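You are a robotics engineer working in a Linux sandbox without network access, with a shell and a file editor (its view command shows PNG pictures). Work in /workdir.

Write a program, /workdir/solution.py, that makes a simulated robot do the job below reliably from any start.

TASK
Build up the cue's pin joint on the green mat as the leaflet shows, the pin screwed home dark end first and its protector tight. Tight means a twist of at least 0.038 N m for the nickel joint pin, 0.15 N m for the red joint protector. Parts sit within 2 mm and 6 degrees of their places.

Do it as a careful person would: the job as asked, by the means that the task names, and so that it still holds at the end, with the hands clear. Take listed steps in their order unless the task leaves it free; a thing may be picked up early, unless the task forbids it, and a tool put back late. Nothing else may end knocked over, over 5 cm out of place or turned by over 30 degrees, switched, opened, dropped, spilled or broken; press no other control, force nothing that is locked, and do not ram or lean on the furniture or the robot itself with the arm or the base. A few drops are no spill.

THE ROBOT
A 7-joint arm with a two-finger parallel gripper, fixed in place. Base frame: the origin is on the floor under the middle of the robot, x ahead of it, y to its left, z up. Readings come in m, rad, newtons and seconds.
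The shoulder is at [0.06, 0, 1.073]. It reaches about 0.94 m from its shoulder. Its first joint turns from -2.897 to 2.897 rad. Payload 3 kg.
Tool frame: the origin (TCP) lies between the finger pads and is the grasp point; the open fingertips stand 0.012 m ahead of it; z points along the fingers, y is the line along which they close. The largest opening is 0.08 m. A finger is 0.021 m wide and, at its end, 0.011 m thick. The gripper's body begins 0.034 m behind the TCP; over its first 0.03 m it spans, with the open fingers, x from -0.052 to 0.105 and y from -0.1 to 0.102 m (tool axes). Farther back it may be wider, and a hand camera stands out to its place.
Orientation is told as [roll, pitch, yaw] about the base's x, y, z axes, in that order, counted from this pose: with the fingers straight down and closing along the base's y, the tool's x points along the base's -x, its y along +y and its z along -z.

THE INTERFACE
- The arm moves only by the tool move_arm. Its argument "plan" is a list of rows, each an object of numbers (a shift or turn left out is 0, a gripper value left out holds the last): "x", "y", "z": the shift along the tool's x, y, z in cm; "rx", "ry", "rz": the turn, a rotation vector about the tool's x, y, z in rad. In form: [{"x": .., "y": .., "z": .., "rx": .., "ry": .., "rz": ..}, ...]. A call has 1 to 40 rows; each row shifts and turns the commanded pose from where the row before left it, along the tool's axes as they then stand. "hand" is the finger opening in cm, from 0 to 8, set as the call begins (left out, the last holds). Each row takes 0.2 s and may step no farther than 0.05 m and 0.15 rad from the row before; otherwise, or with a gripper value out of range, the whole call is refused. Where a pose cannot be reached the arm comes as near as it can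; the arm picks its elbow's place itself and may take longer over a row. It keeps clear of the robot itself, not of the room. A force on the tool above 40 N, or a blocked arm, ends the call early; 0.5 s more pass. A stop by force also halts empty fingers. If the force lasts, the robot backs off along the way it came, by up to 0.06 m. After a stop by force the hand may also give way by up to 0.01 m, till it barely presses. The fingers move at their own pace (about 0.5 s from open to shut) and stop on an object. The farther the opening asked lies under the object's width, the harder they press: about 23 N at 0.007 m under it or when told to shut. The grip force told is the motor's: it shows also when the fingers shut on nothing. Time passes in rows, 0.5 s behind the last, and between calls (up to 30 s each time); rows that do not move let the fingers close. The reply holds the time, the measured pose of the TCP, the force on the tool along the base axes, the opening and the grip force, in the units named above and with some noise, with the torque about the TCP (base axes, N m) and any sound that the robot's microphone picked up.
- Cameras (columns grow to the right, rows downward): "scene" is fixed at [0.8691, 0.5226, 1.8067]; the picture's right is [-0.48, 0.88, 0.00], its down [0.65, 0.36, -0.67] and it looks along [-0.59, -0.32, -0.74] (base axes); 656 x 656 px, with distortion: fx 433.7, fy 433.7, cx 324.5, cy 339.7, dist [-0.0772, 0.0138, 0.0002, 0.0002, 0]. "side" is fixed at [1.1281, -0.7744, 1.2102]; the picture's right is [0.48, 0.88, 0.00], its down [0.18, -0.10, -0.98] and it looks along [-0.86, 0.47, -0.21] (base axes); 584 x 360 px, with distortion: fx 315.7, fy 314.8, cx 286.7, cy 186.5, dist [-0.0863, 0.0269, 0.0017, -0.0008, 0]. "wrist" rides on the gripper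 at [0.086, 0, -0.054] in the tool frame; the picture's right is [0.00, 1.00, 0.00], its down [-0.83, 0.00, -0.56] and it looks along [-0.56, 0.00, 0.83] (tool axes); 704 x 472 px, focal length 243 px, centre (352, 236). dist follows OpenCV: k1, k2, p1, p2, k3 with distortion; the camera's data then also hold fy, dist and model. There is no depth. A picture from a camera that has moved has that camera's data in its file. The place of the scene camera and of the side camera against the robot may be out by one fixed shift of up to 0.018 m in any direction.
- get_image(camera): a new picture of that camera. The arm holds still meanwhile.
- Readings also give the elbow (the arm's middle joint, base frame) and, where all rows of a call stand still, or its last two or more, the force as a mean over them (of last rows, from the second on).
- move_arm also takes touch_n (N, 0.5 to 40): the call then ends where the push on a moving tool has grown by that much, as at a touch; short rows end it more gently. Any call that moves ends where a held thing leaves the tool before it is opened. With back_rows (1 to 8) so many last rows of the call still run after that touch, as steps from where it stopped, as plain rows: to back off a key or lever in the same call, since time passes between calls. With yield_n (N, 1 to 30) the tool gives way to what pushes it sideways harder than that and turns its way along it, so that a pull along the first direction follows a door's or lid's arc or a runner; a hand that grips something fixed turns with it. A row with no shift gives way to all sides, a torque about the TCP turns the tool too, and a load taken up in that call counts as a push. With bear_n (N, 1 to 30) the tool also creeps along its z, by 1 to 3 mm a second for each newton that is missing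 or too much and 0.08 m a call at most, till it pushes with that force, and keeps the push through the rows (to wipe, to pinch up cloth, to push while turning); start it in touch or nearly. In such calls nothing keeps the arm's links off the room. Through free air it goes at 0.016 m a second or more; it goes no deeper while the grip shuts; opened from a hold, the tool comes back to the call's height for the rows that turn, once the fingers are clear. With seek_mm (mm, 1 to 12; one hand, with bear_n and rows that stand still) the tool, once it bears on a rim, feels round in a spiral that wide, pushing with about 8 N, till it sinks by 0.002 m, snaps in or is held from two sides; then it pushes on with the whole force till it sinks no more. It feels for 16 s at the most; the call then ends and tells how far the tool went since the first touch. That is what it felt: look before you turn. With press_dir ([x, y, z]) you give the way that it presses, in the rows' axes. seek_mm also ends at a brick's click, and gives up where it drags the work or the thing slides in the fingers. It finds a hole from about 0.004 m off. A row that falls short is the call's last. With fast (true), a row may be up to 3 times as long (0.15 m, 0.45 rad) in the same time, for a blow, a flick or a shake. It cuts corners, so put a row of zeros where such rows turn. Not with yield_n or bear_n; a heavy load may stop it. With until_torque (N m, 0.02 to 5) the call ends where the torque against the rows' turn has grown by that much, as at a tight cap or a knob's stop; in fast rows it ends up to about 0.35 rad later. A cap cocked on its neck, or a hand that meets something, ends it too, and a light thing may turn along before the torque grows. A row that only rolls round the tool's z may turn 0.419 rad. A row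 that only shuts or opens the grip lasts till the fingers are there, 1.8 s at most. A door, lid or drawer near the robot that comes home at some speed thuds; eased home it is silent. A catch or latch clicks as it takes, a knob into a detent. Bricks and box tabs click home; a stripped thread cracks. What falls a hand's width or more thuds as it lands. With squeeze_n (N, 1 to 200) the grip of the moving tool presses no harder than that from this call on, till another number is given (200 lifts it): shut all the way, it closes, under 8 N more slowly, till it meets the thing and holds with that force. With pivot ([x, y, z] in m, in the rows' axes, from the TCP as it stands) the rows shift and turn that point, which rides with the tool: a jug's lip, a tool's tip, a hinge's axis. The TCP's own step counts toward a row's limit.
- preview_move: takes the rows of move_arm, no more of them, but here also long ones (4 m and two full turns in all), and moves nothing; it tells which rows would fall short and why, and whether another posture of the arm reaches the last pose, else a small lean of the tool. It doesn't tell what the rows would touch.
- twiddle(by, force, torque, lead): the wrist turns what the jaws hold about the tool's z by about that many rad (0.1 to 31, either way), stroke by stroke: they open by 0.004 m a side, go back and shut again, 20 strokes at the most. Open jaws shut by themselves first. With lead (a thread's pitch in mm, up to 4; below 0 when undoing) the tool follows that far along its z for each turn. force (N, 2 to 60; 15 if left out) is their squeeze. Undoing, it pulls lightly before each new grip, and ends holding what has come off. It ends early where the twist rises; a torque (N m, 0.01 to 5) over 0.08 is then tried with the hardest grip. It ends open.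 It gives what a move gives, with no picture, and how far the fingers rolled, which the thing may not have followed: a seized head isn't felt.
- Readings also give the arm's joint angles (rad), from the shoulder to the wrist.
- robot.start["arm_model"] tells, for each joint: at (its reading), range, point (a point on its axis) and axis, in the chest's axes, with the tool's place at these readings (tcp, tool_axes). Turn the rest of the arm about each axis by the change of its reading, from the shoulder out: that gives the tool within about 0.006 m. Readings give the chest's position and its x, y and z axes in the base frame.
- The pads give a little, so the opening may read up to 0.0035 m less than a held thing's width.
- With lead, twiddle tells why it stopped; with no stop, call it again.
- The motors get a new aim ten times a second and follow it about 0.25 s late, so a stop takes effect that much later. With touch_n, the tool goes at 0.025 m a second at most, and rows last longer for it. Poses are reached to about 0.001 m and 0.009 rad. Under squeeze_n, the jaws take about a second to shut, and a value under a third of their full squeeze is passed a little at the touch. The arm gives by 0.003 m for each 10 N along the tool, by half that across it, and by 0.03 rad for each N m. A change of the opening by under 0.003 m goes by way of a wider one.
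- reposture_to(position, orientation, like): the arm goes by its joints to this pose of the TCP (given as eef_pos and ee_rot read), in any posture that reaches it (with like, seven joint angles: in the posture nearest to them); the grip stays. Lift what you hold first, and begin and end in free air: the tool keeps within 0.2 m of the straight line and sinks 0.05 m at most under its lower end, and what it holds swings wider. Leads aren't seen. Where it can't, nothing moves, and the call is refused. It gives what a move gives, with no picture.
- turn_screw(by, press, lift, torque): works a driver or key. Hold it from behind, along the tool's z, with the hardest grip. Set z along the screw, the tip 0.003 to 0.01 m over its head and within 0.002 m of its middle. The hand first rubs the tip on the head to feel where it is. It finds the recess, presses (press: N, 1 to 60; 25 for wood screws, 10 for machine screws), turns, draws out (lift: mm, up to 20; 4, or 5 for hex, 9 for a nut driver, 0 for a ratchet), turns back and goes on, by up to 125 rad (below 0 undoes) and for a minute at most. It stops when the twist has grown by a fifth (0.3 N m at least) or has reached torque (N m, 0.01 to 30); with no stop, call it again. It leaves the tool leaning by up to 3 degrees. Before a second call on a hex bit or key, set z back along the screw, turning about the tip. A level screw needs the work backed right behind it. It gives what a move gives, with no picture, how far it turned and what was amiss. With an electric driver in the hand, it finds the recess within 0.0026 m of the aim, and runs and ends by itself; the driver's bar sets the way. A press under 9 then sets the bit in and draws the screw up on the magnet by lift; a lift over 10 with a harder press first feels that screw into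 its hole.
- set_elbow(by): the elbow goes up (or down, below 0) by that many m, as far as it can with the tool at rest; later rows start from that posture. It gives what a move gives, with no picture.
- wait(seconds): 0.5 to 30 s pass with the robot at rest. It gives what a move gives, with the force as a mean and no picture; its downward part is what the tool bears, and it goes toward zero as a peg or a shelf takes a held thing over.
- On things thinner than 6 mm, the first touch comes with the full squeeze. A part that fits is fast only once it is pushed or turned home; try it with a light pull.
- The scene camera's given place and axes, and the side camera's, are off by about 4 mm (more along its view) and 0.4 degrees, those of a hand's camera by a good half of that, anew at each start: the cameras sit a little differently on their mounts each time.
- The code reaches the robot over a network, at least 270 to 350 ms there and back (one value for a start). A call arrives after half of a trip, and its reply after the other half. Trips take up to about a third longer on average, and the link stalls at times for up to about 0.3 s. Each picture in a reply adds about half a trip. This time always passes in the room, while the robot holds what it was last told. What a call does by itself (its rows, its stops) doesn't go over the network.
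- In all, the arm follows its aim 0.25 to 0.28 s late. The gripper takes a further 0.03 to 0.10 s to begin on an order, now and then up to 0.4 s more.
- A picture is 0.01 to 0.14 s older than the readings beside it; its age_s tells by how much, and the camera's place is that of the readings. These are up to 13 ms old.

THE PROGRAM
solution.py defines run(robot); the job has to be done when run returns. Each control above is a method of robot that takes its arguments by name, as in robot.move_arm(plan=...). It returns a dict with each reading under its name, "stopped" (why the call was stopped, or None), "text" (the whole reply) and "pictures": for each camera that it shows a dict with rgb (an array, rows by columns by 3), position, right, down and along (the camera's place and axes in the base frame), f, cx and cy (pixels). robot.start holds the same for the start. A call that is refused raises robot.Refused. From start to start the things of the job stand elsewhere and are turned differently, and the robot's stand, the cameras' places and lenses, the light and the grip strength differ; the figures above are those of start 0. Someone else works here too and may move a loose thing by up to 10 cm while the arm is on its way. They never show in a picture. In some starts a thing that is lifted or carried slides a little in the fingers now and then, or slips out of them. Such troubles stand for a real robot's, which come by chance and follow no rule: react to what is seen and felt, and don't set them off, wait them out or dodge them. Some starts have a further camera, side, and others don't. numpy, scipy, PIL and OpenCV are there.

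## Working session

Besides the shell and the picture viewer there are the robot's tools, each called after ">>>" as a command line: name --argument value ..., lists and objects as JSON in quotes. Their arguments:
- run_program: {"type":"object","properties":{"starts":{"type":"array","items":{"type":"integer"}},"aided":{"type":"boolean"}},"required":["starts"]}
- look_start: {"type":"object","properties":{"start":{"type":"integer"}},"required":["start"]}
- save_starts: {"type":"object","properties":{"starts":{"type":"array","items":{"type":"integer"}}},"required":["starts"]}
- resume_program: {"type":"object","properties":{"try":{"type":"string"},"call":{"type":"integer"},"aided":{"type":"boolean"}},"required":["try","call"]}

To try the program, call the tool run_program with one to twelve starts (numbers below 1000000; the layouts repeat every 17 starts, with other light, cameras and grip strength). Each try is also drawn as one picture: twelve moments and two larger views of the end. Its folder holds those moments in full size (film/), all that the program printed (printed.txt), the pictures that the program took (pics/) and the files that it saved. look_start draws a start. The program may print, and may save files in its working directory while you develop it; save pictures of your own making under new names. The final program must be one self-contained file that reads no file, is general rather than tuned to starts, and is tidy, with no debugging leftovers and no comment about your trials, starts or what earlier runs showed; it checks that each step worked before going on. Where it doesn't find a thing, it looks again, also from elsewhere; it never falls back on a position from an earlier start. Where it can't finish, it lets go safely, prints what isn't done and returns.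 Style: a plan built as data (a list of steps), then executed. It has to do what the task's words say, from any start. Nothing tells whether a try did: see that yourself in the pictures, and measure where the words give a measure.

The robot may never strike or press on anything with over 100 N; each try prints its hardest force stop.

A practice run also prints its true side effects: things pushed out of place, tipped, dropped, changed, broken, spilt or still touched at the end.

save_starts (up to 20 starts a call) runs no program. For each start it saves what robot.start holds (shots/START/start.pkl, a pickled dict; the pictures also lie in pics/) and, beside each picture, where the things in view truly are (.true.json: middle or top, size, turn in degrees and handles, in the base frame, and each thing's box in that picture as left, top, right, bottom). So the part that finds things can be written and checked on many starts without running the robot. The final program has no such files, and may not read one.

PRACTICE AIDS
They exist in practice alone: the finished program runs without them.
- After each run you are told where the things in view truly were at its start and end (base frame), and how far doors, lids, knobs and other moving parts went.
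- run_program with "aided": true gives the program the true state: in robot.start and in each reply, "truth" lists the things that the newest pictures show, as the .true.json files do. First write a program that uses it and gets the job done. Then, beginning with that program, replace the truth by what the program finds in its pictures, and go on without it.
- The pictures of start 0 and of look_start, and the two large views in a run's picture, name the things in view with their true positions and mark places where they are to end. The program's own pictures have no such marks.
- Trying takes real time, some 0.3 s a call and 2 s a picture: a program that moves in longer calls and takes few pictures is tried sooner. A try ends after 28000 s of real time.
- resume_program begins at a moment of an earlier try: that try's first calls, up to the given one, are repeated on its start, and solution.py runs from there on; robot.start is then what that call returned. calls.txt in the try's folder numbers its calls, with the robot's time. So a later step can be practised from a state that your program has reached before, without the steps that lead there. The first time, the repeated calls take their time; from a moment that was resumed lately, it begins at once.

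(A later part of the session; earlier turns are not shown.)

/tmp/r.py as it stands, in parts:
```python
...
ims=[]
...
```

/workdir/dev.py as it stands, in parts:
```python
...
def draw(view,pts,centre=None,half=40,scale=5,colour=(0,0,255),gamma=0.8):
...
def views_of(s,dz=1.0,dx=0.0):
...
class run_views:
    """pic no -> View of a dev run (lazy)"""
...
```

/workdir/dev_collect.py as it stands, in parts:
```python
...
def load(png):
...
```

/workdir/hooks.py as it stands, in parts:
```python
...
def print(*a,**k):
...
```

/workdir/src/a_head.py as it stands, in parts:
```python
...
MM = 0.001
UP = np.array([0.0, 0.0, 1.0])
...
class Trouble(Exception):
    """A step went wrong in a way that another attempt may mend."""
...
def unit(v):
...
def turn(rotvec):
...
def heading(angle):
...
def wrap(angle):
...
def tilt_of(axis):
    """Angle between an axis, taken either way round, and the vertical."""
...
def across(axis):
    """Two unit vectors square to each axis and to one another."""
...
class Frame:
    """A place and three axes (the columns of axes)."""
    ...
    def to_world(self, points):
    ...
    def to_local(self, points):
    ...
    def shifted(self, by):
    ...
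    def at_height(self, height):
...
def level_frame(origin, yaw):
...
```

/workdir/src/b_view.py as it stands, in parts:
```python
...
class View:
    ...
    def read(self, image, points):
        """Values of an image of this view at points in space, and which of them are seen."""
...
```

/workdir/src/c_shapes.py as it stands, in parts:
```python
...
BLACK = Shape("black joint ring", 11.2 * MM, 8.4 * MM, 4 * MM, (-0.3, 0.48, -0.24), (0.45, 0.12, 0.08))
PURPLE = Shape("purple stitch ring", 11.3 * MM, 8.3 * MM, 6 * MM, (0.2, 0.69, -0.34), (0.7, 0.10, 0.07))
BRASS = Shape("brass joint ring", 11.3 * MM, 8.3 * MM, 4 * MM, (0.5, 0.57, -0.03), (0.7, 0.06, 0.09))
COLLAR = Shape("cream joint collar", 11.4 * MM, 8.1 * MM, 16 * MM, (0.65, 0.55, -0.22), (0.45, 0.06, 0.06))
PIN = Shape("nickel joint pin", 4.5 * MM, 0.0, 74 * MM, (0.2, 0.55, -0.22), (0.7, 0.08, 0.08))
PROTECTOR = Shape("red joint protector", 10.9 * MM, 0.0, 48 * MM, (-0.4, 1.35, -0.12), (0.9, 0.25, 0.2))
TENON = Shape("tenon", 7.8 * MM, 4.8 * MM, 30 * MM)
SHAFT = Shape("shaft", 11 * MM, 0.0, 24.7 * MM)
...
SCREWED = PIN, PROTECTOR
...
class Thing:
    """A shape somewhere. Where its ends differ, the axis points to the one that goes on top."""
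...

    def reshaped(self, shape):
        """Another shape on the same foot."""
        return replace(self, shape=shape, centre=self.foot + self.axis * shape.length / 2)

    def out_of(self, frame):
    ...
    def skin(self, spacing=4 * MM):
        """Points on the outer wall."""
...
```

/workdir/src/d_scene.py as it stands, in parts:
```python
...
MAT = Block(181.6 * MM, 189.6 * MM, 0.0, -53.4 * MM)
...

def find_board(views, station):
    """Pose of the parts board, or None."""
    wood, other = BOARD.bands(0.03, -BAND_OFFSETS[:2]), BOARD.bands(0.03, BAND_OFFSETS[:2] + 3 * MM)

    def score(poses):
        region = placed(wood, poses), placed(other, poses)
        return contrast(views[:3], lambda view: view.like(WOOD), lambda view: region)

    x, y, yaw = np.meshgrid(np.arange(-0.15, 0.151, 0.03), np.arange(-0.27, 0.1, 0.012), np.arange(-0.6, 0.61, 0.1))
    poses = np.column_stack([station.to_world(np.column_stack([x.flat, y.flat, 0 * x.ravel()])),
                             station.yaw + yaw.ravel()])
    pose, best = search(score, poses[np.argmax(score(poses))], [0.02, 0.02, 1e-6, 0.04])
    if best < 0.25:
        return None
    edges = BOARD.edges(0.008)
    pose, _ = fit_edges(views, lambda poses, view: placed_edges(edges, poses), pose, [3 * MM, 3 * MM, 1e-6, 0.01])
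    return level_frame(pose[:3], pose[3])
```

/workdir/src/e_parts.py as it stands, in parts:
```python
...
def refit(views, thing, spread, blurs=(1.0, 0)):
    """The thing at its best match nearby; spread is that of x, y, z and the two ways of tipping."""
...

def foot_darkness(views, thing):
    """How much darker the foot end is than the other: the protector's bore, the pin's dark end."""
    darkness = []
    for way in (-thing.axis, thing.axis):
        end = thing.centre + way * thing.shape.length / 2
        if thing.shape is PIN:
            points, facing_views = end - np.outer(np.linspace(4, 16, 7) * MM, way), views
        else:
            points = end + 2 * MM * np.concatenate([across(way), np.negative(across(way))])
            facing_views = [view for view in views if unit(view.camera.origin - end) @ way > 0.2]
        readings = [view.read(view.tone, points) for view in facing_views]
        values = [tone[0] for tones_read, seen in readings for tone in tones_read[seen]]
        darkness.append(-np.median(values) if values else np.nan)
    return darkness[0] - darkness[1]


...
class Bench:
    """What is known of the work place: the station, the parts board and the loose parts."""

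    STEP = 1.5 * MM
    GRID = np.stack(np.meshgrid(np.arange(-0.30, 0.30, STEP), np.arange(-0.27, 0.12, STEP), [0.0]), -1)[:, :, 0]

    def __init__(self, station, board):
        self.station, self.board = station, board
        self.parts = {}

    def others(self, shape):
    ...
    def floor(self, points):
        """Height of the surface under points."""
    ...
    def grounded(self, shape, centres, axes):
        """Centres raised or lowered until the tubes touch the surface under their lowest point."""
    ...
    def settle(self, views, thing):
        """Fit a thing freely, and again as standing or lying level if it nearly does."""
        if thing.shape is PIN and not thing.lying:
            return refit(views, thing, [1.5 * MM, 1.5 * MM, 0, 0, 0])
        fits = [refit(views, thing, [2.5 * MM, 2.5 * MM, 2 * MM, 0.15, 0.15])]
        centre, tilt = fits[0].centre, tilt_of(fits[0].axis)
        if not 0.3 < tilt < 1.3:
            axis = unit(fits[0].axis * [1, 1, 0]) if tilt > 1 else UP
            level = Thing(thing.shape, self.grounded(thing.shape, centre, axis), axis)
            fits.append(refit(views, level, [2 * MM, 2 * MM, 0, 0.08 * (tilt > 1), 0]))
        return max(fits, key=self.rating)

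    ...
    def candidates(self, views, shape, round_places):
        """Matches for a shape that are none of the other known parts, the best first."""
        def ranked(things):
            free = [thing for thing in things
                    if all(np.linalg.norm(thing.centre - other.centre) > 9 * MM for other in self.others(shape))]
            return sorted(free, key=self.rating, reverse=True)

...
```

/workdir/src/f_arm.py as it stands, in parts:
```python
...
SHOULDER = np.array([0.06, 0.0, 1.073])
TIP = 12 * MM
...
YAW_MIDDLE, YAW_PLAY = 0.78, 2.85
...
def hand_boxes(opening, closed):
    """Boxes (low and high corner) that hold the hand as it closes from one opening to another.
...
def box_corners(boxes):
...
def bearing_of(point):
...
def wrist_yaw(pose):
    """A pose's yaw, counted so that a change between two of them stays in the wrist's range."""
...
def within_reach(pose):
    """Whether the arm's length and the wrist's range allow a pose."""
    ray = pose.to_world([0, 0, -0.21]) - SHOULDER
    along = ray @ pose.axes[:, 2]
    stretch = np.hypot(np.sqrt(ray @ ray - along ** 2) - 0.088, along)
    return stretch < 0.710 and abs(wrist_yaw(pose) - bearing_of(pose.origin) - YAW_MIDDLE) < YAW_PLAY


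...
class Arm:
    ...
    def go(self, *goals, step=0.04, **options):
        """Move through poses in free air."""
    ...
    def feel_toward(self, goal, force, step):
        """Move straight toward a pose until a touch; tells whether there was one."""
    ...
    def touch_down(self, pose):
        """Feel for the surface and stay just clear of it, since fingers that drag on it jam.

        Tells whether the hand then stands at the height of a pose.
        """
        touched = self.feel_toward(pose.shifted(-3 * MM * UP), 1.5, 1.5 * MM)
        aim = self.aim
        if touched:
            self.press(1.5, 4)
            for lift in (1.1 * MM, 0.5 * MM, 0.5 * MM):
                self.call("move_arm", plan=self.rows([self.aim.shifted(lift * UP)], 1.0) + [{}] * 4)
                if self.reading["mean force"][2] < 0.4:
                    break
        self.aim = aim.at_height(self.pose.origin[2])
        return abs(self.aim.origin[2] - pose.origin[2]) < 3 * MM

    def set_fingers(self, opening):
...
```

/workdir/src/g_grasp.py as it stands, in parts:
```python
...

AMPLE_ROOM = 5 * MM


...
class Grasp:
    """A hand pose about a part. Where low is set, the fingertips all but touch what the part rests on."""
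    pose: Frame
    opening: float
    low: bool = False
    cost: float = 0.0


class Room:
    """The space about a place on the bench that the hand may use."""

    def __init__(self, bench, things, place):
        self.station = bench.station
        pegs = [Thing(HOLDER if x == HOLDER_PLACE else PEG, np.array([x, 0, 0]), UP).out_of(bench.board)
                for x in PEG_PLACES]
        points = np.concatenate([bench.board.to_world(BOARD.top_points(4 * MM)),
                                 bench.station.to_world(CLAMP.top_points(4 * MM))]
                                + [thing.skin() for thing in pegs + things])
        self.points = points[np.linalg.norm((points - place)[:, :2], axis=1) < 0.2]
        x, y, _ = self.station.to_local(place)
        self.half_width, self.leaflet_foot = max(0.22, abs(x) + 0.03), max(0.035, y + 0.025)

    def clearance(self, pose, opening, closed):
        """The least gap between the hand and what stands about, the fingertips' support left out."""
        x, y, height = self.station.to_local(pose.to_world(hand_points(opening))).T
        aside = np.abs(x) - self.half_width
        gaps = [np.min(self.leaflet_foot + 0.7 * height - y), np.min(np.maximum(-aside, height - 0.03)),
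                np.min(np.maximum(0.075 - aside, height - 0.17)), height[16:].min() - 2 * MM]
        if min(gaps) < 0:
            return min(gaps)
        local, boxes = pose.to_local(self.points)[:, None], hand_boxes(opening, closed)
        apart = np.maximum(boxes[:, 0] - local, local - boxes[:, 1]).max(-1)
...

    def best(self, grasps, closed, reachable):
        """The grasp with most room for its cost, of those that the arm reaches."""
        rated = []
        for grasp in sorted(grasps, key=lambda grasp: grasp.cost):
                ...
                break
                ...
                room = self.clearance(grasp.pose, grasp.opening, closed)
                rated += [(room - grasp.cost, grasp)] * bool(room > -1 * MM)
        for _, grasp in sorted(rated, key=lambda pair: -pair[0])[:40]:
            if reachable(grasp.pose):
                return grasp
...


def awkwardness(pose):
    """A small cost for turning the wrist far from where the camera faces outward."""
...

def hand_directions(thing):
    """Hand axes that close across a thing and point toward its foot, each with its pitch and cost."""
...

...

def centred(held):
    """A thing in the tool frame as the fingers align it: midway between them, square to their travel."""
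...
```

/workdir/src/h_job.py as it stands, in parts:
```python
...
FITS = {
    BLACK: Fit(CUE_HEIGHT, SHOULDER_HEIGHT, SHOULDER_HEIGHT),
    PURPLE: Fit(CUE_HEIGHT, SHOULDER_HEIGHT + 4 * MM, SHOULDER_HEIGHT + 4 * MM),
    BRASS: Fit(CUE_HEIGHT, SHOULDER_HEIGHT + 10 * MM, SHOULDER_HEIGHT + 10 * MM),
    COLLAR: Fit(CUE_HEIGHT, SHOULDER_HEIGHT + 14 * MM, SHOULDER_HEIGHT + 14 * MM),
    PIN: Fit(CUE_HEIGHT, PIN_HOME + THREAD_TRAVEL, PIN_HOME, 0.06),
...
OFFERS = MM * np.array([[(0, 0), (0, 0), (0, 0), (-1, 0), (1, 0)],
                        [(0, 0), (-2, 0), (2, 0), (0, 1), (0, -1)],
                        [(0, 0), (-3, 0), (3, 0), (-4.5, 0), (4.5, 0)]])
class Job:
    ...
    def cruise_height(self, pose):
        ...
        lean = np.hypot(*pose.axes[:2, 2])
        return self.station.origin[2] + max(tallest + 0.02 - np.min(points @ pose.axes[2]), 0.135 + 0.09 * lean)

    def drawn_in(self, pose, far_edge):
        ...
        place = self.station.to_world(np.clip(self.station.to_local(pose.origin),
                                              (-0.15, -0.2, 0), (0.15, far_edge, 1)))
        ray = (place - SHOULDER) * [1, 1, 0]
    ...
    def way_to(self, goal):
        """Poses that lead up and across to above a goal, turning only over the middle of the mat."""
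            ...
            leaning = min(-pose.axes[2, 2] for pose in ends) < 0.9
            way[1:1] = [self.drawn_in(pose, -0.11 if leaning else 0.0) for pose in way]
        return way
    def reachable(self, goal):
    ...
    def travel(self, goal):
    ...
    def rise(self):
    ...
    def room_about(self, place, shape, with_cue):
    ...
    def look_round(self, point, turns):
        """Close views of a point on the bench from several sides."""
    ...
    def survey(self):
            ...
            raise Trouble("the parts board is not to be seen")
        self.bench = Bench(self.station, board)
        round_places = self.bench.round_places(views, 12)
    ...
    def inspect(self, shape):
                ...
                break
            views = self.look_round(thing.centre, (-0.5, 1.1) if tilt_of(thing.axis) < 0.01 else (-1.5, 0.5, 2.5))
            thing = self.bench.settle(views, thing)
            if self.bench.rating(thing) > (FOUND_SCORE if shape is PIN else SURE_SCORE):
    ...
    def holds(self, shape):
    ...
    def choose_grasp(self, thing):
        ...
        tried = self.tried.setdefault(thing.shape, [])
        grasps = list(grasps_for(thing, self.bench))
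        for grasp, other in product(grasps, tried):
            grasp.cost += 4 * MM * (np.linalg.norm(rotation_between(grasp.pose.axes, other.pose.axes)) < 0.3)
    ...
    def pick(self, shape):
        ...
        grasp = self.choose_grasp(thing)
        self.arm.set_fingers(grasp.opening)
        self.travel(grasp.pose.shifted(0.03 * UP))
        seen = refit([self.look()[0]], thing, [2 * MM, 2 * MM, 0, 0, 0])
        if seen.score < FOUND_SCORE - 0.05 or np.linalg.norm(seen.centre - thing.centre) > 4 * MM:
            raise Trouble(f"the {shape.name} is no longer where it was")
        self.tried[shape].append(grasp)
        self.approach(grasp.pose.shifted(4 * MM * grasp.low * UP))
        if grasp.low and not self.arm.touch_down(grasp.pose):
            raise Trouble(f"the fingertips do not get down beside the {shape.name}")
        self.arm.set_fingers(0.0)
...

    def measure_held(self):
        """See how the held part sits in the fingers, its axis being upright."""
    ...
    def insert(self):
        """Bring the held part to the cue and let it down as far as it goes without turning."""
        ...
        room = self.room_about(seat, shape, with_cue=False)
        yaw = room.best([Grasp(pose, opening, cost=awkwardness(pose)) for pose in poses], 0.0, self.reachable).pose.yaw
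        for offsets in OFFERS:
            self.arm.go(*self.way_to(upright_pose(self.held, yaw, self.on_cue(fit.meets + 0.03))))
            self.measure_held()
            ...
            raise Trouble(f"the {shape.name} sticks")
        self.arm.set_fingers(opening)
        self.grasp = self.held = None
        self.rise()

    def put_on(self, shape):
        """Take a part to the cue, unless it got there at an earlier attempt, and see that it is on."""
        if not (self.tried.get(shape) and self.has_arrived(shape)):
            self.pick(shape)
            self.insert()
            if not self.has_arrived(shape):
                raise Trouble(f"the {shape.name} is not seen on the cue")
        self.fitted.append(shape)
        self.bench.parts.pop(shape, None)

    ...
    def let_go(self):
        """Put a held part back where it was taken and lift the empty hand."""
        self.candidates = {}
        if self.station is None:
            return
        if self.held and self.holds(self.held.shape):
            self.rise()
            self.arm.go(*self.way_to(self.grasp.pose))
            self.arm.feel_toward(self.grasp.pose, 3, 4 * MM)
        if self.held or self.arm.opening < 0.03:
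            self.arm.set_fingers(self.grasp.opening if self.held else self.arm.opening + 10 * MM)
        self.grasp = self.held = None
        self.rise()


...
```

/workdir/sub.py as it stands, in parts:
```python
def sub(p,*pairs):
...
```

View /workdir/v/b1.png

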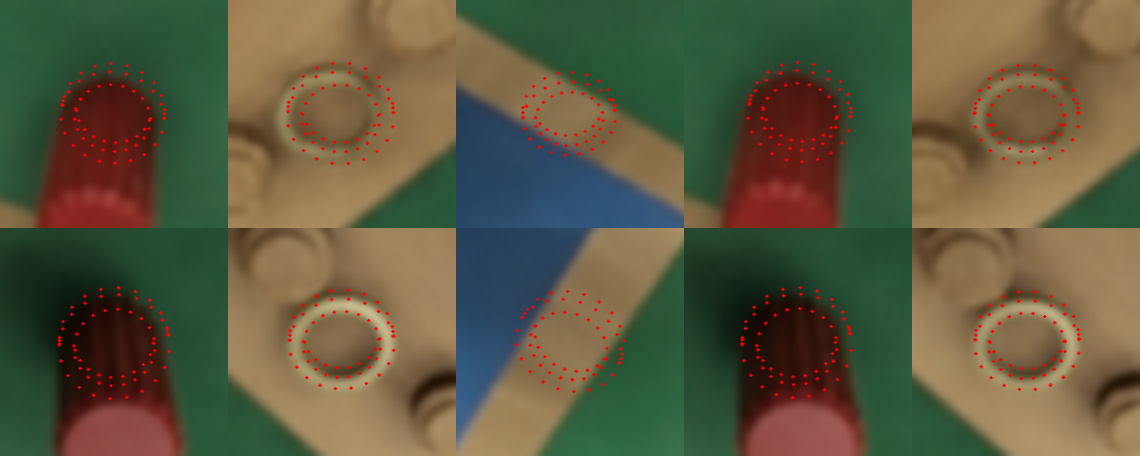

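```bash
cd /workdir && cat > /tmp/b2.py <<'EOF'
exec(open('/workdir/dev.py').read())
V=run_views('runs/024_start0'); ims=[]
c=np.array([419.1,375.3,750.9])*MM
for k in (53,54,55,59,60,61,62,63,64,65,66,67):
    v=V[k]; ims.append(draw(v,c[None],c,half=36,scale=3,gamma=0.7)); print(k,(v.camera.origin-c)*1000)
cv2.imwrite('v/b2.png',np.vstack([np.hstack(ims[:6]),np.hstack(ims[6:])]))
EOF
python /tmp/b2.py
```

```text
53 [-116.5    80.08  200.52]
54 [-50.92 -53.34 202.16]
55 [ 80.37  47.4  200.5 ]
59 [ 33.58 225.8  248.41]
60 [  1.96 -21.37 237.79]
61 [-127.81   58.69  240.77]
62 [-258.59  -22.42  239.34]
63 [-289.72  229.67  247.62]
64 [-86.05  80.9  201.73]
65 [-27.96 -51.51 199.86]
66 [103.64  44.61 199.5 ]
67 [ 38.01 -28.81 118.79]
```

View /workdir/v/b2.png

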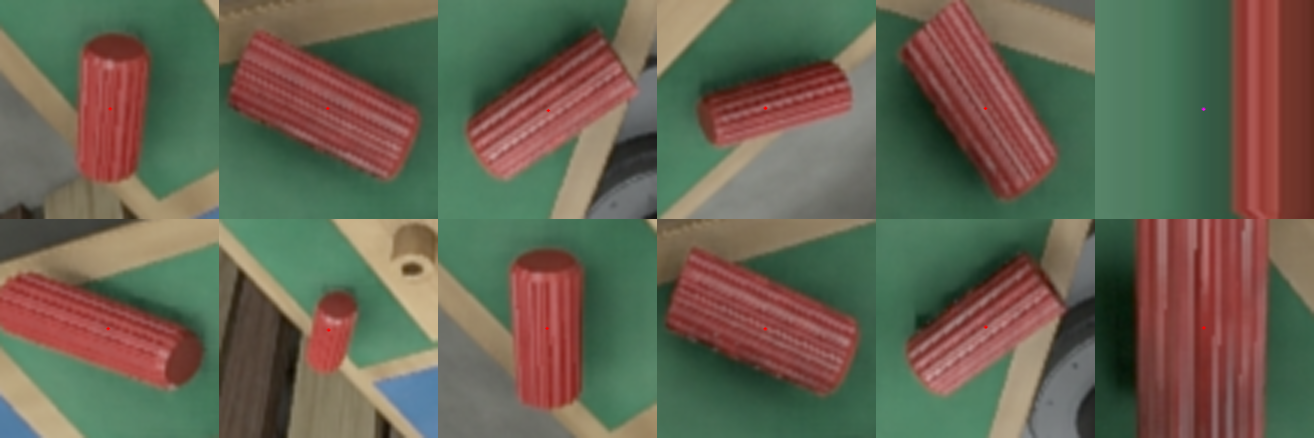

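```bash
cd /workdir && cat sub.py && cp -r src /tmp/src_ctx6 && cat > /tmp/ed.py <<'EOF'
exec(open('/workdir/sub.py').read())
sub('src/f_arm.py','''self.feel_toward(pose.shifted(-3 * MM * UP), 1.5, 1.5 * MM)''','''self.feel_toward(pose.shifted(-3 * MM * UP), 1.5, 0.35 * MM)''',
'''    return stretch < 0.710 and abs(wrist_yaw(pose) - bearing_of(pose.origin) - YAW_MIDDLE) < YAW_PLAY''',
'''    play = YAW_PLAY - 0.5 * tilt_of(pose.axes[:, 2])
    return stretch < 0.710 and abs(wrist_yaw(pose) - bearing_of(pose.origin) - YAW_MIDDLE) < play''')
sub('src/e_parts.py','''        if not 0.3 < tilt < 1.3:
''','''        if not 0.3 < tilt < 1.3:
''','''            fits.append(refit(views, level, [2 * MM, 2 * MM, 0, 0.08 * (tilt > 1), 0]))
        return max(fits, key=self.rating)''','''            level = refit(views, level, [2 * MM, 2 * MM, 1 * MM, 0.08 * (tilt > 1), 0])
            level = replace(level, centre=self.grounded(thing.shape, level.centre, level.axis))
            fits = [level] + fits * (0.1 < tilt < 1.5)
        return max(fits, key=self.rating)''',
'''                    if all(np.linalg.norm(thing.centre - other.centre) > 9 * MM for other in self.others(shape))]''',
'''                    if not any(other.contains(thing.centre) for other in self.others(shape))]''',
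'''            points, facing_views = end - np.outer(np.linspace(4, 16, 7) * MM, way), views
        else:
            points = end + 2 * MM * np.concatenate([across(way), np.negative(across(way))])
            facing_views = [view for view in views if unit(view.camera.origin - end) @ way > 0.2]
        readings = [view.read(view.tone, points) for view in facing_views]
        values = [tone[0] for tones_read, seen in readings for tone in tones_read[seen]]
        darkness.append(-np.median(values) if values else np.nan)
    return darkness[0] - darkness[1]
''','''            darkness.append(-brightness(views, end - np.outer(np.linspace(4, 16, 7) * MM, way)))
        else:
            cross = np.concatenate([across(way), np.negative(across(way))])
            facing_views = [view for view in views if unit(view.camera.origin - end) @ way > 0.2]
            rim, middle = (brightness(facing_views, end + radius * cross) for radius in (7.5 * MM, 1.5 * MM))
            darkness.append(np.nan_to_num(rim - middle, nan=0.2))
    return darkness[0] - darkness[1]
''',
'''def foot_darkness(views, thing):''','''def brightness(views, points):
    """The median brightness of points wherever they are seen."""
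    readings = [view.read(view.tone, points) for view in views]
    values = [tone[0] for tones_read, seen in readings for tone in tones_read[seen]]
    return np.median(values) if values else np.nan


def foot_darkness(views, thing):''')
sub('src/c_shapes.py','''    def reshaped(self, shape):''','''    def contains(self, point):
        """Whether a point lies well within the outer wall."""
        core = max(0.0, self.shape.length / 2 - 6 * MM)
        nearest = self.centre + self.axis * np.clip((point - self.centre) @ self.axis, -core, core)
        return np.linalg.norm(point - nearest) < 9 * MM

    def reshaped(self, shape):''')
sub('src/g_grasp.py','''AMPLE_ROOM = 5 * MM
''','''AMPLE_ROOM, LEAST_ROOM = 5 * MM, -1 * MM
MAKESHIFT = 9 * MM
''','''        if min(gaps) < 0:''','''        if min(gaps) < LEAST_ROOM:''','bool(room > -1 * MM)','bool(room > LEAST_ROOM)',
'''    """A hand pose about a part. Where low is set, the fingertips all but touch what the part rests on."""
    pose: Frame
    opening: float
    low: bool = False
    cost: float = 0.0
''','''    """A hand pose about a part.

    Where low is set, the fingertips all but touch what the part rests on. A makeshift
    grasp serves only to move the part to a better place.
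    """
    pose: Frame
    opening: float
    cost: float
    low: bool = False
    makeshift: bool = False
''')
t=open('src/g_grasp.py').read()
a=t.index('def hand_directions'); b=t.index('def centred')
t=t[:a]+'''def hand_directions(thing, makeshift):
    """Hand axes that close across a thing, each with the thing's upward axis and a cost."""
    level = across(thing.axis)[0] if tilt_of(thing.axis) > 0.01 else np.array([0.0, 1.0, 0.0])
    axes, skews, spins = [thing.axis], [0.0], np.arange(48) * np.pi / 24
    if thing.lying:
        axes += [-thing.axis] * (thing.shape not in SCREWED)
        spins = np.add.outer((0, np.pi), (-0.15, 0, 0.15)).ravel()
        pitches = {-1.15: 0.0, 0.8: 0.5, 0.95: 1.5, -1.3: 2.5, 1.1: 3.0, 1.25: 4.0}
        if makeshift:
            axes, skews = [thing.axis], np.arange(-2, 3) * 0.15
            pitches = {way * (np.pi / 2 + lean): 2 * abs(lean) for way in (-1, 1) for lean in np.arange(-3, 4) * 0.25}
    elif thing.shape.thin and tilt_of(thing.axis) > 0.3:
        spins = np.add.outer((0, np.pi), np.arange(-3, 4) * 0.2).ravel()
        pitches = {pitch: 5 * abs(pitch) for pitch in np.arange(-4, 5) * (0.2 if makeshift else 0.1)}
    else:
        pitches = {0.0: 0.0, 0.15: 2.0, -0.15: 2.0} | {0.35: 4.0, -0.35: 4.0} * (not thing.shape.thin)
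        if makeshift:
            pitches = {0.3: 0.0, -0.3: 0.0, -0.45: 1.0, -0.6: 2.0}
    for axis, skew, spin, (pitch, cost) in product(axes, skews, spins, pitches.items()):
        closing = turn(spin * axis) @ level
        hand = turn(skew * UP) @ np.column_stack([np.cross(closing, -axis), closing, -axis]) @ turn([0, -pitch, 0])
        if hand[2, 2] < -0.5:
            yield axis, hand, (cost + 10 * abs(closing[2]) + 10 * abs(skew)) * MM + MAKESHIFT * makeshift


def grasps_for(thing, bench, makeshift=False):
    """Ways to hold a thing, each as deep as the bench and the board let the fingertips go."""
    shape = thing.shape
    plays = (14 * MM, 0.0), (7 * MM, 1.2 * MM)
    for (axis, hand, cost), (play, tight) in product(hand_directions(thing, makeshift), plays):
        opening = 2 * shape.radius + play + 21 * MM * abs(hand[:, 1] @ axis)
        tips = np.array([(x, side * y, TIP) for x in np.linspace(-10.5, 10.5, 15) * MM for side in (-1, 1)
                         for y in (shape.radius, opening / 2 + 12 * MM)]) @ hand.T
        spot = thing.centre + axis * (10 * MM if shape is PIN else 0.0)
        for shift in np.arange(-4, 5) * 2 * MM:
            origin = spot - hand @ [0, 0, 2 * MM] - shift * unit(hand[:, 0] * [1, 1, 0])
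            sunk = np.max(bench.floor(origin + tips) - (origin + tips)[:, 2]) + 0.4 * MM
            pose = Frame(origin + UP * max(sunk, 0.0), hand)
            aside, _, ahead = pose.to_local(spot)
            if abs(aside) < 7.5 * MM and ahead < 11.2 * MM:
                shallow = 1.5 * max(0.0, ahead - 9.5 * MM) + 0.2 * max(0.0, ahead - 5 * MM)
                total = cost + tight + 0.5 * abs(aside) + shallow + awkwardness(pose)
                yield Grasp(pose, opening, total, sunk > 0, makeshift)


'''+t[b:]
t=t.replace("pitches = {0.0: 0.0, 0.15: 2.0, -0.15: 2.0} | {0.35: 4.0, -0.35: 4.0} * (not thing.shape.thin)\n        if makeshift:\n            pitches = {0.3: 0.0, -0.3: 0.0, -0.45: 1.0, -0.6: 2.0}",
"pitches = {0.0: 0.0, 0.15: 2.0, -0.15: 2.0}\n        if makeshift:\n            pitches = {0.3: 0.0, -0.3: 0.0, -0.45: 1.0, -0.6: 2.0}\n        elif not thing.shape.thin:\n            pitches.update({0.35: 4.0, -0.35: 4.0})")
open('src/g_grasp.py','w').write(t)
EOF
python /tmp/ed.py
cat > /tmp/mc.py <<'EOF'
exec(open('/workdir/dev.py').read())
ST=pickle.load(open('stations.pkl','rb'))
SH=dict(black=BLACK,purple=PURPLE,brass=BRASS,cream=COLLAR,nickel=PIN,red=PROTECTOR)
F={**pickle.load(open('/tmp/found0.pkl','rb')),**pickle.load(open('/tmp/found9.pkl','rb'))}
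for s in map(int,sys.argv[1:]):
    rng=np.random.default_rng(s); o,yw,bo,by,tone=ST[s]; B=Bench(level_frame(o,yw),level_frame(bo,by)); t0=time.time()
    for k,sh in SH.items(): B.parts[sh]=Thing(sh,*F[s,k])
    cue=[Thing(SHAFT,o+UP*.04,UP),Thing(TENON,o+UP*.067,UP)]; line=''
    for k,sh in SH.items():
        B.parts.pop(sh)
        for lying in ([0] if k=='brass' else [] if sh.thin else [1] if sh is PIN else [0,1]):
            n=0
            while n<5:
                ax=heading(rng.uniform(0,7)) if lying else UP
                c=B.grounded(sh,B.station.to_world([rng.uniform(-.18,.18),rng.uniform(-.24,.06),0]),ax); t=Thing(sh,c,ax)
                R=Room(B,B.others(sh)+cue,t.centre); sk=t.skin()
                if np.ptp(B.floor(sk))>0 or B.floor(c)>o[2]+.02: continue
                P=R.points[R.points[:,2]>B.floor(c)+1*MM]
                if len(P) and np.linalg.norm(P[:,None,:2]-sk[::3,:2],axis=-1).min()<1.5*MM: continue
                n+=1; res='N'
                for mk in (False,True):
                    try: R.best(grasps_for(t,B,mk),2*sh.radius-2*MM,lambda p:True); res='M' if mk else 'D'; break
                    except Trouble: pass
                print(s,k,lying,res,'%.0f %.0f %.2f %.3f'%(*B.station.to_local(c)[:2]*1000,np.arctan2(*(ax@B.station.axes)[1::-1]),np.hypot(*(c-SHOULDER)[:2])),flush=True)
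        if sh is not PROTECTOR: cue.append(Thing(sh,o+UP*(FITS[sh].home+sh.length/2),UP))
EOF
time bash /tmp/all.sh /tmp/mc.py > /tmp/mc.out; awk '{k=$2" "$3; n[k]++; c[k" "$4]++} END{for(k in n)print k,n[k],"D",c[k" D"],"M",c[k" M"]+0,"N",c[k" N"]+0}' /tmp/mc.out
```

```text
def sub(p,*pairs):
    t=open('/workdir/'+p).read()
    for a,b in zip(pairs[::2],pairs[1::2]):
        assert a in t,(p,a); t=t.replace(a,b)
    open('/workdir/'+p,'w').write(t)
nickel 1 85 D 40 M 23 N 22
cream 0 85 D 78 M 0 N 7
cream 1 85 D 72 M 7 N 6
red 0 85 D 82 M 1 N 2
red 1 85 D 45 M 25 N 15
brass 0 85 D 67 M 0 N 18
real	3m1.998s
user	5m43.017s
sys	0m2.786s
```

```bash
cd /workdir && grep " N " /tmp/mc.out | sort -k2,3 -k8n | awk '{printf "%s%s L%s (%s,%s) a%s r%s | ", $2,$3,$1,$5,$6,$7,$8; if(NR%3==0)print ""}'
```

```text
brass0 L13 (112,-162) a0.00 r0.560 | brass0 L6 (63,-141) a0.00 r0.582 | brass0 L4 (134,-77) a0.00 r0.589 | 
brass0 L4 (160,-87) a0.00 r0.593 | brass0 L2 (113,-212) a0.00 r0.625 | brass0 L7 (-72,22) a0.00 r0.659 | 
brass0 L15 (79,-136) a0.00 r0.670 | brass0 L16 (-164,1) a0.00 r0.674 | brass0 L14 (73,18) a0.00 r0.702 | 
brass0 L8 (133,-123) a0.00 r0.713 | brass0 L1 (4,45) a0.00 r0.730 | brass0 L8 (-65,-3) a0.00 r0.732 | 
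brass0 L10 (68,13) a0.00 r0.733 | brass0 L15 (69,5) a0.00 r0.789 | brass0 L15 (-15,53) a0.00 r0.801 | 
brass0 L12 (143,17) a0.00 r0.820 | brass0 L9 (78,35) a0.00 r0.847 | brass0 L9 (130,35) a0.00 r0.868 | 
cream0 L13 (-77,4) a0.00 r0.627 | cream0 L2 (-65,37) a0.00 r0.739 | cream0 L5 (-23,52) a0.00 r0.769 | 
cream0 L12 (61,44) a0.00 r0.799 | cream0 L15 (-12,50) a0.00 r0.799 | cream0 L15 (12,43) a0.00 r0.802 | 
cream0 L15 (20,42) a0.00 r0.803 | cream1 L13 (57,-103) a0.43 r0.578 | cream1 L14 (67,-33) a-1.70 r0.651 | 
cream1 L16 (-126,52) a0.11 r0.733 | cream1 L5 (-48,45) a-0.37 r0.753 | cream1 L12 (151,6) a2.04 r0.815 | 
cream1 L8 (79,57) a0.41 r0.841 | nickel1 L10 (-97,-107) a-0.02 r0.548 | nickel1 L9 (-44,-224) a0.10 r0.562 | 
nickel1 L0 (-175,19) a0.49 r0.625 | nickel1 L6 (47,-44) a0.58 r0.665 | nickel1 L6 (-67,-6) a-1.49 r0.669 | 
nickel1 L16 (-122,-13) a1.40 r0.670 | nickel1 L13 (-36,49) a2.93 r0.682 | nickel1 L4 (136,35) a2.75 r0.692 | 
nickel1 L3 (-119,49) a-0.32 r0.721 | nickel1 L1 (79,11) a-1.76 r0.738 | nickel1 L3 (89,-14) a1.26 r0.738 | 
nickel1 L13 (154,32) a0.38 r0.744 | nickel1 L9 (-115,-5) a0.05 r0.757 | nickel1 L2 (-41,52) a-0.44 r0.762 | 
nickel1 L10 (114,25) a0.48 r0.769 | nickel1 L7 (160,31) a-0.37 r0.772 | nickel1 L1 (130,23) a-0.30 r0.778 | 
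nickel1 L16 (97,47) a-1.98 r0.810 | nickel1 L11 (-122,59) a0.12 r0.815 | nickel1 L15 (171,-8) a2.96 r0.829 | 
nickel1 L8 (102,52) a2.14 r0.847 | nickel1 L15 (157,59) a1.44 r0.878 | red0 L5 (77,14) a0.00 r0.782 | 
red0 L12 (71,27) a0.00 r0.788 | red1 L0 (-156,12) a0.22 r0.620 | red1 L7 (-126,40) a0.08 r0.662 | 
red1 L4 (147,4) a2.91 r0.667 | red1 L8 (-49,-45) a-0.56 r0.698 | red1 L13 (28,55) a2.80 r0.708 | 
red1 L7 (91,3) a0.04 r0.711 | red1 L12 (-135,36) a0.07 r0.716 | red1 L12 (80,-7) a0.40 r0.764 | 
red1 L11 (-92,14) a2.83 r0.772 | red1 L16 (46,56) a-0.62 r0.794 | red1 L10 (128,54) a3.08 r0.801 | 
red1 L3 (126,50) a-2.83 r0.812 | red1 L8 (81,40) a-1.53 r0.827 | red1 L11 (103,28) a3.10 r0.832 | 
red1 L9 (102,29) a0.27 r0.851 | 
```

```bash
cd /workdir && cat > /tmp/l.py <<'EOF'
exec(open('/workdir/dev.py').read())
import json
ST=pickle.load(open('stations.pkl','rb'))
for s in range(17):
    o,yw,bo,by,tone=ST[s]; S=level_frame(o,yw); T={}
    for f in glob.glob('shots/%d/pics/*.true.json'%s):
        j=json.load(open(f)); j=j if isinstance(j,list) else j.get('things',j)
        for t in j: T[t['name']]=t
    if s==0: print([ (k,) for k in T]); print(T['pin joint leaflet'])
    out=''
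    for k,t in T.items():
        c=np.array(t.get('centre',t.get('top'))); p=S.to_local(c)
        if 'leaflet' in k: out+=' | %s %s %.0f'%(k[:7],(p*1000).round(),np.degrees(wrap(np.radians(t['turn_deg'] if 'turn_deg' in t else t.get('turn',0))-yw)))
    print(s,'%.0f'%np.degrees(yw),out)
EOF
python /tmp/l.py
cat > /tmp/l2.py <<'EOF'
exec(open('/workdir/dev.py').read())
ST=pickle.load(open('stations.pkl','rb')); ims=[]
for s in range(17):
    o,yw,bo,by,tone=ST[s]; S=level_frame(o,yw); d,V=views_of(s)
    G=np.stack(np.meshgrid(np.arange(-.3,.3,.0025),np.arange(.25,-.05,-.0025),[0.]),-1)[:,:,0]
    ims.append(V['s2'].read(V['s2'].rgb,S.to_world(G))[0][...,::-1].clip(0,255).astype(np.uint8)); cv2.putText(ims[-1],str(s),(3,15),0,.5,(0,0,255))
ims.append(ims[0]*0)
cv2.imwrite('v/l2.png',np.vstack([np.hstack(ims[i:i+6]) for i in (0,6,12)]))
EOF
python /tmp/l2.py
```

```text
[('black joint ring',), ('purple stitch ring',), ('brass joint ring',), ('cream joint collar',), ('nickel joint pin',), ('red joint protector',)]Traceback (most recent call last):
  File "/tmp/l.py", line 9, in <module>
    if s==0: print([ (k,) for k in T]); print(T['pin joint leaflet'])
                                              ~^^^^^^^^^^^^^^^^^^^^^
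KeyError: 'pin joint leaflet'
```

View /workdir/v/l2.png

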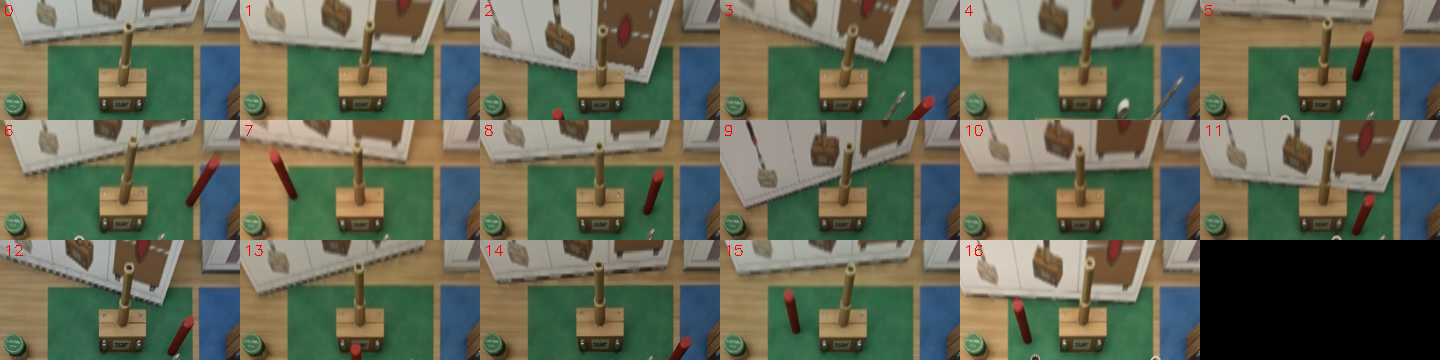

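```bash
cd /workdir && cat > /tmp/ed.py <<'EOF'
exec(open('/workdir/sub.py').read())
sub('src/d_scene.py','''def find_board(views, station):''','''def leaflet_foot(views, station):
    """A line (its x and y values) that the leaflet's foot keeps behind, from how far back the mat shows."""
    x, y = np.meshgrid(np.linspace(-0.17, 0.17, 18), np.arange(0.035, MAT.y + MAT.half_y, 0.005))
    points = station.to_world(np.stack([x, y, 0 * x], -1))
    readings = [view.read(view.green, points) for view in views]
    depths = np.where(sum(seen & (green > 0.7) for green, seen in readings) > 1, y, y[0]).max(0)
    return np.r_[-0.45, x[0], 0.45], np.r_[depths[0] - 0.1, depths, depths[-1] - 0.1]


def find_board(views, station):''')
sub('src/e_parts.py','''    def __init__(self, station, board):
        self.station, self.board = station, board
''','''    def __init__(self, station, board, leaflet):
        self.station, self.board, self.leaflet = station, board, leaflet
''','the station, the parts board and the loose parts','the station, the parts board, the leaflet and the loose parts')
sub('src/g_grasp.py','''        self.station = bench.station
''','''        self.station, self.leaflet = bench.station, bench.leaflet
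''','''        x, y, _ = self.station.to_local(place)
        self.half_width, self.leaflet_foot = max(0.22, abs(x) + 0.03), max(0.035, y + 0.025)
''','''        self.half_width = max(0.22, abs(self.station.to_local(place)[0]) + 0.03)
''','''        gaps = [np.min(self.leaflet_foot + 0.7 * height - y), np.min(np.maximum(-aside, height - 0.03)),
''','''        gaps = [np.min(np.interp(x, *self.leaflet) + 0.65 * height - y), np.min(np.maximum(-aside, height - 0.03)),
''','''            if abs(aside) < 7.5 * MM and ahead < 11.2 * MM:''','''            if abs(aside) < (8.5 if makeshift else 7.5) * MM and ahead < (11.6 if makeshift else 11.2) * MM:''',
'''def centred(held):''','''def free_spots(bench):
    """Points of the mat, those farthest from everything else first."""
    x, y = np.meshgrid(np.arange(-0.14, 0.141, 0.02), np.arange(-0.19, 0.0, 0.02))
    spots = bench.station.to_world(np.column_stack([x.flat, y.flat, 0 * x.ravel()]))
    standing = Room(bench, bench.others(None), spots.mean(0)).points
    gaps = np.linalg.norm(spots[:, None, :2] - standing[:, :2], axis=-1) - 0.5 * (standing[:, 2] - spots[0, 2])
    return spots[np.argsort(-gaps.min(1))]


def resting_pose(held, axes, spot):
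    """The hand pose with given axes in which a held thing or the fingertips touch the bench, over a spot."""
    tips = box_corners(hand_boxes(2 * held.shape.radius, 2 * held.shape.radius)[:2]).reshape(-1, 3)
    lowest = np.min(np.concatenate([held.skin(), tips]) @ axes[2])
    return Frame(spot - axes @ held.centre, axes).at_height(spot[2] - lowest)


def centred(held):''')
sub('src/h_job.py','Bench(self.station, board)','Bench(self.station, board, leaflet_foot(views, self.station))',
'''            views = self.look_round(thing.centre, (-0.5, 1.1) if tilt_of(thing.axis) < 0.01 else (-1.5, 0.5, 2.5))
''','''            end_on = (np.arctan2(thing.axis[1], thing.axis[0]) - bearing_of(thing.centre) + 2.36) % np.pi - 2.36
            turns = np.clip(end_on + np.arange(3) * np.pi / 2, -1.9, 3.4) if tilt_of(thing.axis) > 0.01 else (-0.5, 1.1)
            views = self.look_round(thing.centre, turns)
''',
'''        grasps = list(grasps_for(thing, self.bench))
''','''        grasps = [*grasps_for(thing, self.bench), *grasps_for(thing, self.bench, makeshift=True)]
''',
'''        self.arm.set_fingers(grasp.opening)
        self.travel(grasp.pose.shifted(0.03 * UP))
''','''        self.tried[shape].append(grasp)
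        self.arm.set_fingers(grasp.opening)
        self.travel(grasp.pose.shifted(0.03 * UP))
''','''            raise Trouble(f"the {shape.name} is no longer where it was")
        self.tried[shape].append(grasp)
''','''            self.tried[shape].pop()
            raise Trouble(f"the {shape.name} is no longer where it was")
''',
'''    def measure_held(self):''','''    def better_place(self):
        """A pose in which to put the held part on the mat so that it can be taken well."""
        shape, opening = self.held.shape, self.grasp.opening
        for spot in free_spots(self.bench)[:24:4]:
            room = self.room_about(spot, shape, with_cue=True)
            poses = [resting_pose(self.held, turn(yaw * UP) @ self.grasp.pose.axes, spot)
                     for yaw in np.arange(12) * np.pi / 6]
            options = [Grasp(pose, opening, awkwardness(pose)) for pose in poses]
            for option in room.ranked(options, 2 * shape.radius):
                takes = room.ranked(grasps_for(self.held.out_of(option.pose), self.bench), 2 * shape.radius)
                if (takes or not self.held.out_of(option.pose).lying) and self.reachable(option.pose):
                    return option.pose
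        raise Trouble("the mat has no free spot")

    def set_down(self):
        """Put the held part on a free spot of the mat; the pin goes back into its holder if it came from there."""
        thing = self.held.out_of(self.grasp.pose)
        pose = self.grasp.pose if thing.shape is PIN and not thing.lying else self.better_place()
        self.arm.go(*self.way_to(pose))
        if not self.arm.feel_toward(pose.shifted(4 * MM * UP), 3, 4 * MM):
            self.arm.touch_down(pose)
        thing = self.held.out_of(pose)
        axis = thing.axis if thing.lying else UP
        self.candidates[thing.shape] = [Thing(thing.shape, self.bench.grounded(thing.shape, thing.centre, axis), axis, 1.0)]
        self.release(self.grasp.opening)

    def release(self, opening):
        self.arm.set_fingers(opening)
        self.grasp = self.held = None
        self.rise()

    def measure_held(self):''',
'''        self.arm.set_fingers(opening)
        self.grasp = self.held = None
        self.rise()

    def put_on''','''        self.release(opening)

    def put_on''',
'''            self.pick(shape)
            self.insert()
''','''            self.pick(shape)
            if self.grasp.makeshift:
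                self.set_down()
                self.pick(shape)
            self.insert()
''',
'''        for offsets in OFFERS:
''','''        askew = shape.thin and tilt_of(self.held.out_of(self.grasp.pose).axis) > 0.1
        for offsets in OFFERS[:1] if askew else OFFERS:
''',
'''        """Put a held part back where it was taken and lift the empty hand."""
        self.candidates = {}
        if self.station is None:
            return
        if self.held and self.holds(self.held.shape):
            self.rise()
            self.arm.go(*self.way_to(self.grasp.pose))
            self.arm.feel_toward(self.grasp.pose, 3, 4 * MM)
        if self.held or self.arm.opening < 0.03:
            self.arm.set_fingers(self.grasp.opening if self.held else self.arm.opening + 10 * MM)
        self.grasp = self.held = None
        self.rise()
''','''        """Put down what the hand holds, lift the empty hand and forget where the parts were."""
        self.candidates = {}
        if self.held and self.holds(self.held.shape):
            self.rise()
            self.set_down()
        elif self.station:
            self.release(self.arm.opening + 10 * MM * (self.arm.opening < 0.03))
''',
'''(-0.15, -0.2, 0)''','''(-0.15, -0.26, 0)''','-0.11 if leaning','-0.08 if leaning','0.135 + 0.09 * lean','0.13 + 0.04 * lean',
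'[Grasp(pose, opening, cost=awkwardness(pose)) for pose in poses]','[Grasp(pose, opening, awkwardness(pose)) for pose in poses]')
sub('src/g_grasp.py','''    def best(self, grasps, closed, reachable):
        """The grasp with most room for its cost, of those that the arm reaches."""
''','''    def ranked(self, grasps, closed):
        """Grasps that have room, those with most room for their cost first."""
''','''        for _, grasp in sorted(rated, key=lambda pair: -pair[0])[:40]:
            if reachable''','''        return [grasp for _, grasp in sorted(rated, key=lambda pair: -pair[0])]

    def best(self, grasps, closed, reachable):
        for grasp in self.ranked(grasps, closed)[:40]:
            if reachable''')
EOF
python /tmp/ed.py
cat > /tmp/l3.py <<'EOF'
exec(open('/workdir/dev.py').read())
ST=pickle.load(open('stations.pkl','rb')); L={}
for s in range(17):
    o,yw,bo,by,tone=ST[s]; S=level_frame(o,yw); d,V=views_of(s)
    L[s]=leaflet_foot([V['s%d'%i] for i in range(5)],S); print(s,(L[s][1]*1000).round().astype(int)[1:-1])
pickle.dump(L,open('leaflets.pkl','wb'))
EOF
python /tmp/l3.py
sed -i "s/level_frame(bo,by))/level_frame(bo,by),pickle.load(open('leaflets.pkl','rb'))[s])/" /tmp/mc.py /tmp/gr.py /tmp/f.py
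sed -i "s/if np.ptp(B.floor(sk))>0/if (B.station.to_local(sk)[:,1]>np.interp(B.station.to_local(sk)[:,0],*B.leaflet)).any() or np.ptp(B.floor(sk))>0/" /tmp/mc.py
time bash /tmp/all.sh /tmp/mc.py > /tmp/mc.out; awk '{k=$2" "$3; n[k]++; c[k" "$4]++} END{for(k in n)print k,n[k],"D",c[k" D"],"M",c[k" M"]+0,"N",c[k" N"]+0}' /tmp/mc.out; grep " N " /tmp/mc.out | sort -k2,3 -k8n | awk '{printf "%s%s L%s (%s,%s) a%s r%s | ", $2,$3,$1,$5,$6,$7,$8; if(NR%3==0)print ""}'
```

```text
0 [135 135 135 135 130 130 130 135 135 135 135 135 135 135 135 130 130 130]
1 [130 130 125 125 125 120 120 115 115 110 115 110 110 110 110 105 100 130]
2 [ 85  85  80  75  75  70  65  60  60  55  50  35  45  40  35 100 130 130]
3 [130 130 130 130 130 130 130 130 125 115 110 105 100  90  85 125 130 130]
4 [105 105 105 110 110 115 115 115 120 120 120 120 120 125 125 125 130 130]
5 [130 130 130 130 130 130 130 130 130 130 130 130 130 130 120 130 130 130]
6 [120 125 130 135 135 135 130 130 130 130 130 130 130 130 130 130 130 130]
7 [130 130 130 130 130 130 130 130 130 130 130 130 130 130 130 130 130 130]
8 [130 130 130 130 130 130 130 130 130 130 130 130 130 130 130 130 130 130]
9 [ 45  50  55  65  70  75  80  90  95 100 110 115 125 130 135 130 130 130]
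10 [105 110 110 110 110 115 115 115 115 115 115 115 115 120 120 120 120 125]
11 [90 90 90 85 85 80 80 75 75 75 70 70 65 65 65 60 60 90]
12 [135 130 130 130 130 135 130 120 115 110 105 100  90  85 100 130 130 130]
13 [130 135 135 135 135 130 130 135 135 135 135 135 135 135 135 135 135 135]
14 [130 135 130 130 130 130 130 130 130 130 130 130 130 130 130 130 130 130]
15 [130 130 130 130 130 130 130 130 130 130 130 130 130 130 130 130 130 130]
16 [100 100 100 100 100  95  95  95  95  90  90  90  90  90  90  85 120 125]
nickel 1 85 D 49 M 26 N 10
cream 0 85 D 80 M 0 N 5
cream 1 85 D 76 M 5 N 4
red 0 85 D 85 M 0 N 0
red 1 85 D 63 M 16 N 6
brass 0 85 D 73 M 1 N 11
brass0 L6 (63,-141) a0.00 r0.582 | brass0 L4 (134,-77) a0.00 r0.589 | brass0 L4 (160,-87) a0.00 r0.593 | 
brass0 L2 (113,-212) a0.00 r0.625 | brass0 L15 (79,-136) a0.00 r0.670 | brass0 L8 (133,-123) a0.00 r0.713 | 
brass0 L1 (4,45) a0.00 r0.730 | brass0 L15 (-15,53) a0.00 r0.801 | brass0 L12 (143,17) a0.00 r0.820 | 
brass0 L9 (78,35) a0.00 r0.847 | brass0 L9 (130,35) a0.00 r0.868 | cream0 L2 (-65,37) a0.00 r0.739 | 
cream0 L5 (-23,52) a0.00 r0.769 | cream0 L15 (-12,50) a0.00 r0.799 | cream0 L15 (12,43) a0.00 r0.802 | 
cream0 L15 (20,42) a0.00 r0.803 | cream1 L13 (57,-103) a0.43 r0.578 | cream1 L14 (67,-33) a-1.70 r0.651 | 
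cream1 L16 (-126,52) a0.11 r0.733 | cream1 L12 (151,6) a2.04 r0.815 | nickel1 L10 (-97,-107) a-0.02 r0.548 | 
nickel1 L9 (-44,-224) a0.10 r0.562 | nickel1 L6 (47,-44) a0.58 r0.665 | nickel1 L6 (-67,-6) a-1.49 r0.669 | 
nickel1 L16 (-122,-13) a1.40 r0.670 | nickel1 L1 (79,11) a-1.76 r0.738 | nickel1 L3 (89,-14) a1.26 r0.738 | 
nickel1 L11 (-122,59) a0.12 r0.815 | nickel1 L8 (102,52) a2.14 r0.847 | nickel1 L15 (157,59) a1.44 r0.878 | 
red1 L8 (-49,-45) a-0.56 r0.698 | red1 L13 (28,55) a2.80 r0.708 | red1 L16 (46,56) a-0.62 r0.794 | 
red1 L8 (81,40) a-1.53 r0.827 | red1 L11 (103,28) a3.10 r0.832 | red1 L9 (102,29) a0.27 r0.851 | 
real	3m15.030s
user	6m15.327s
sys	0m2.886s
```

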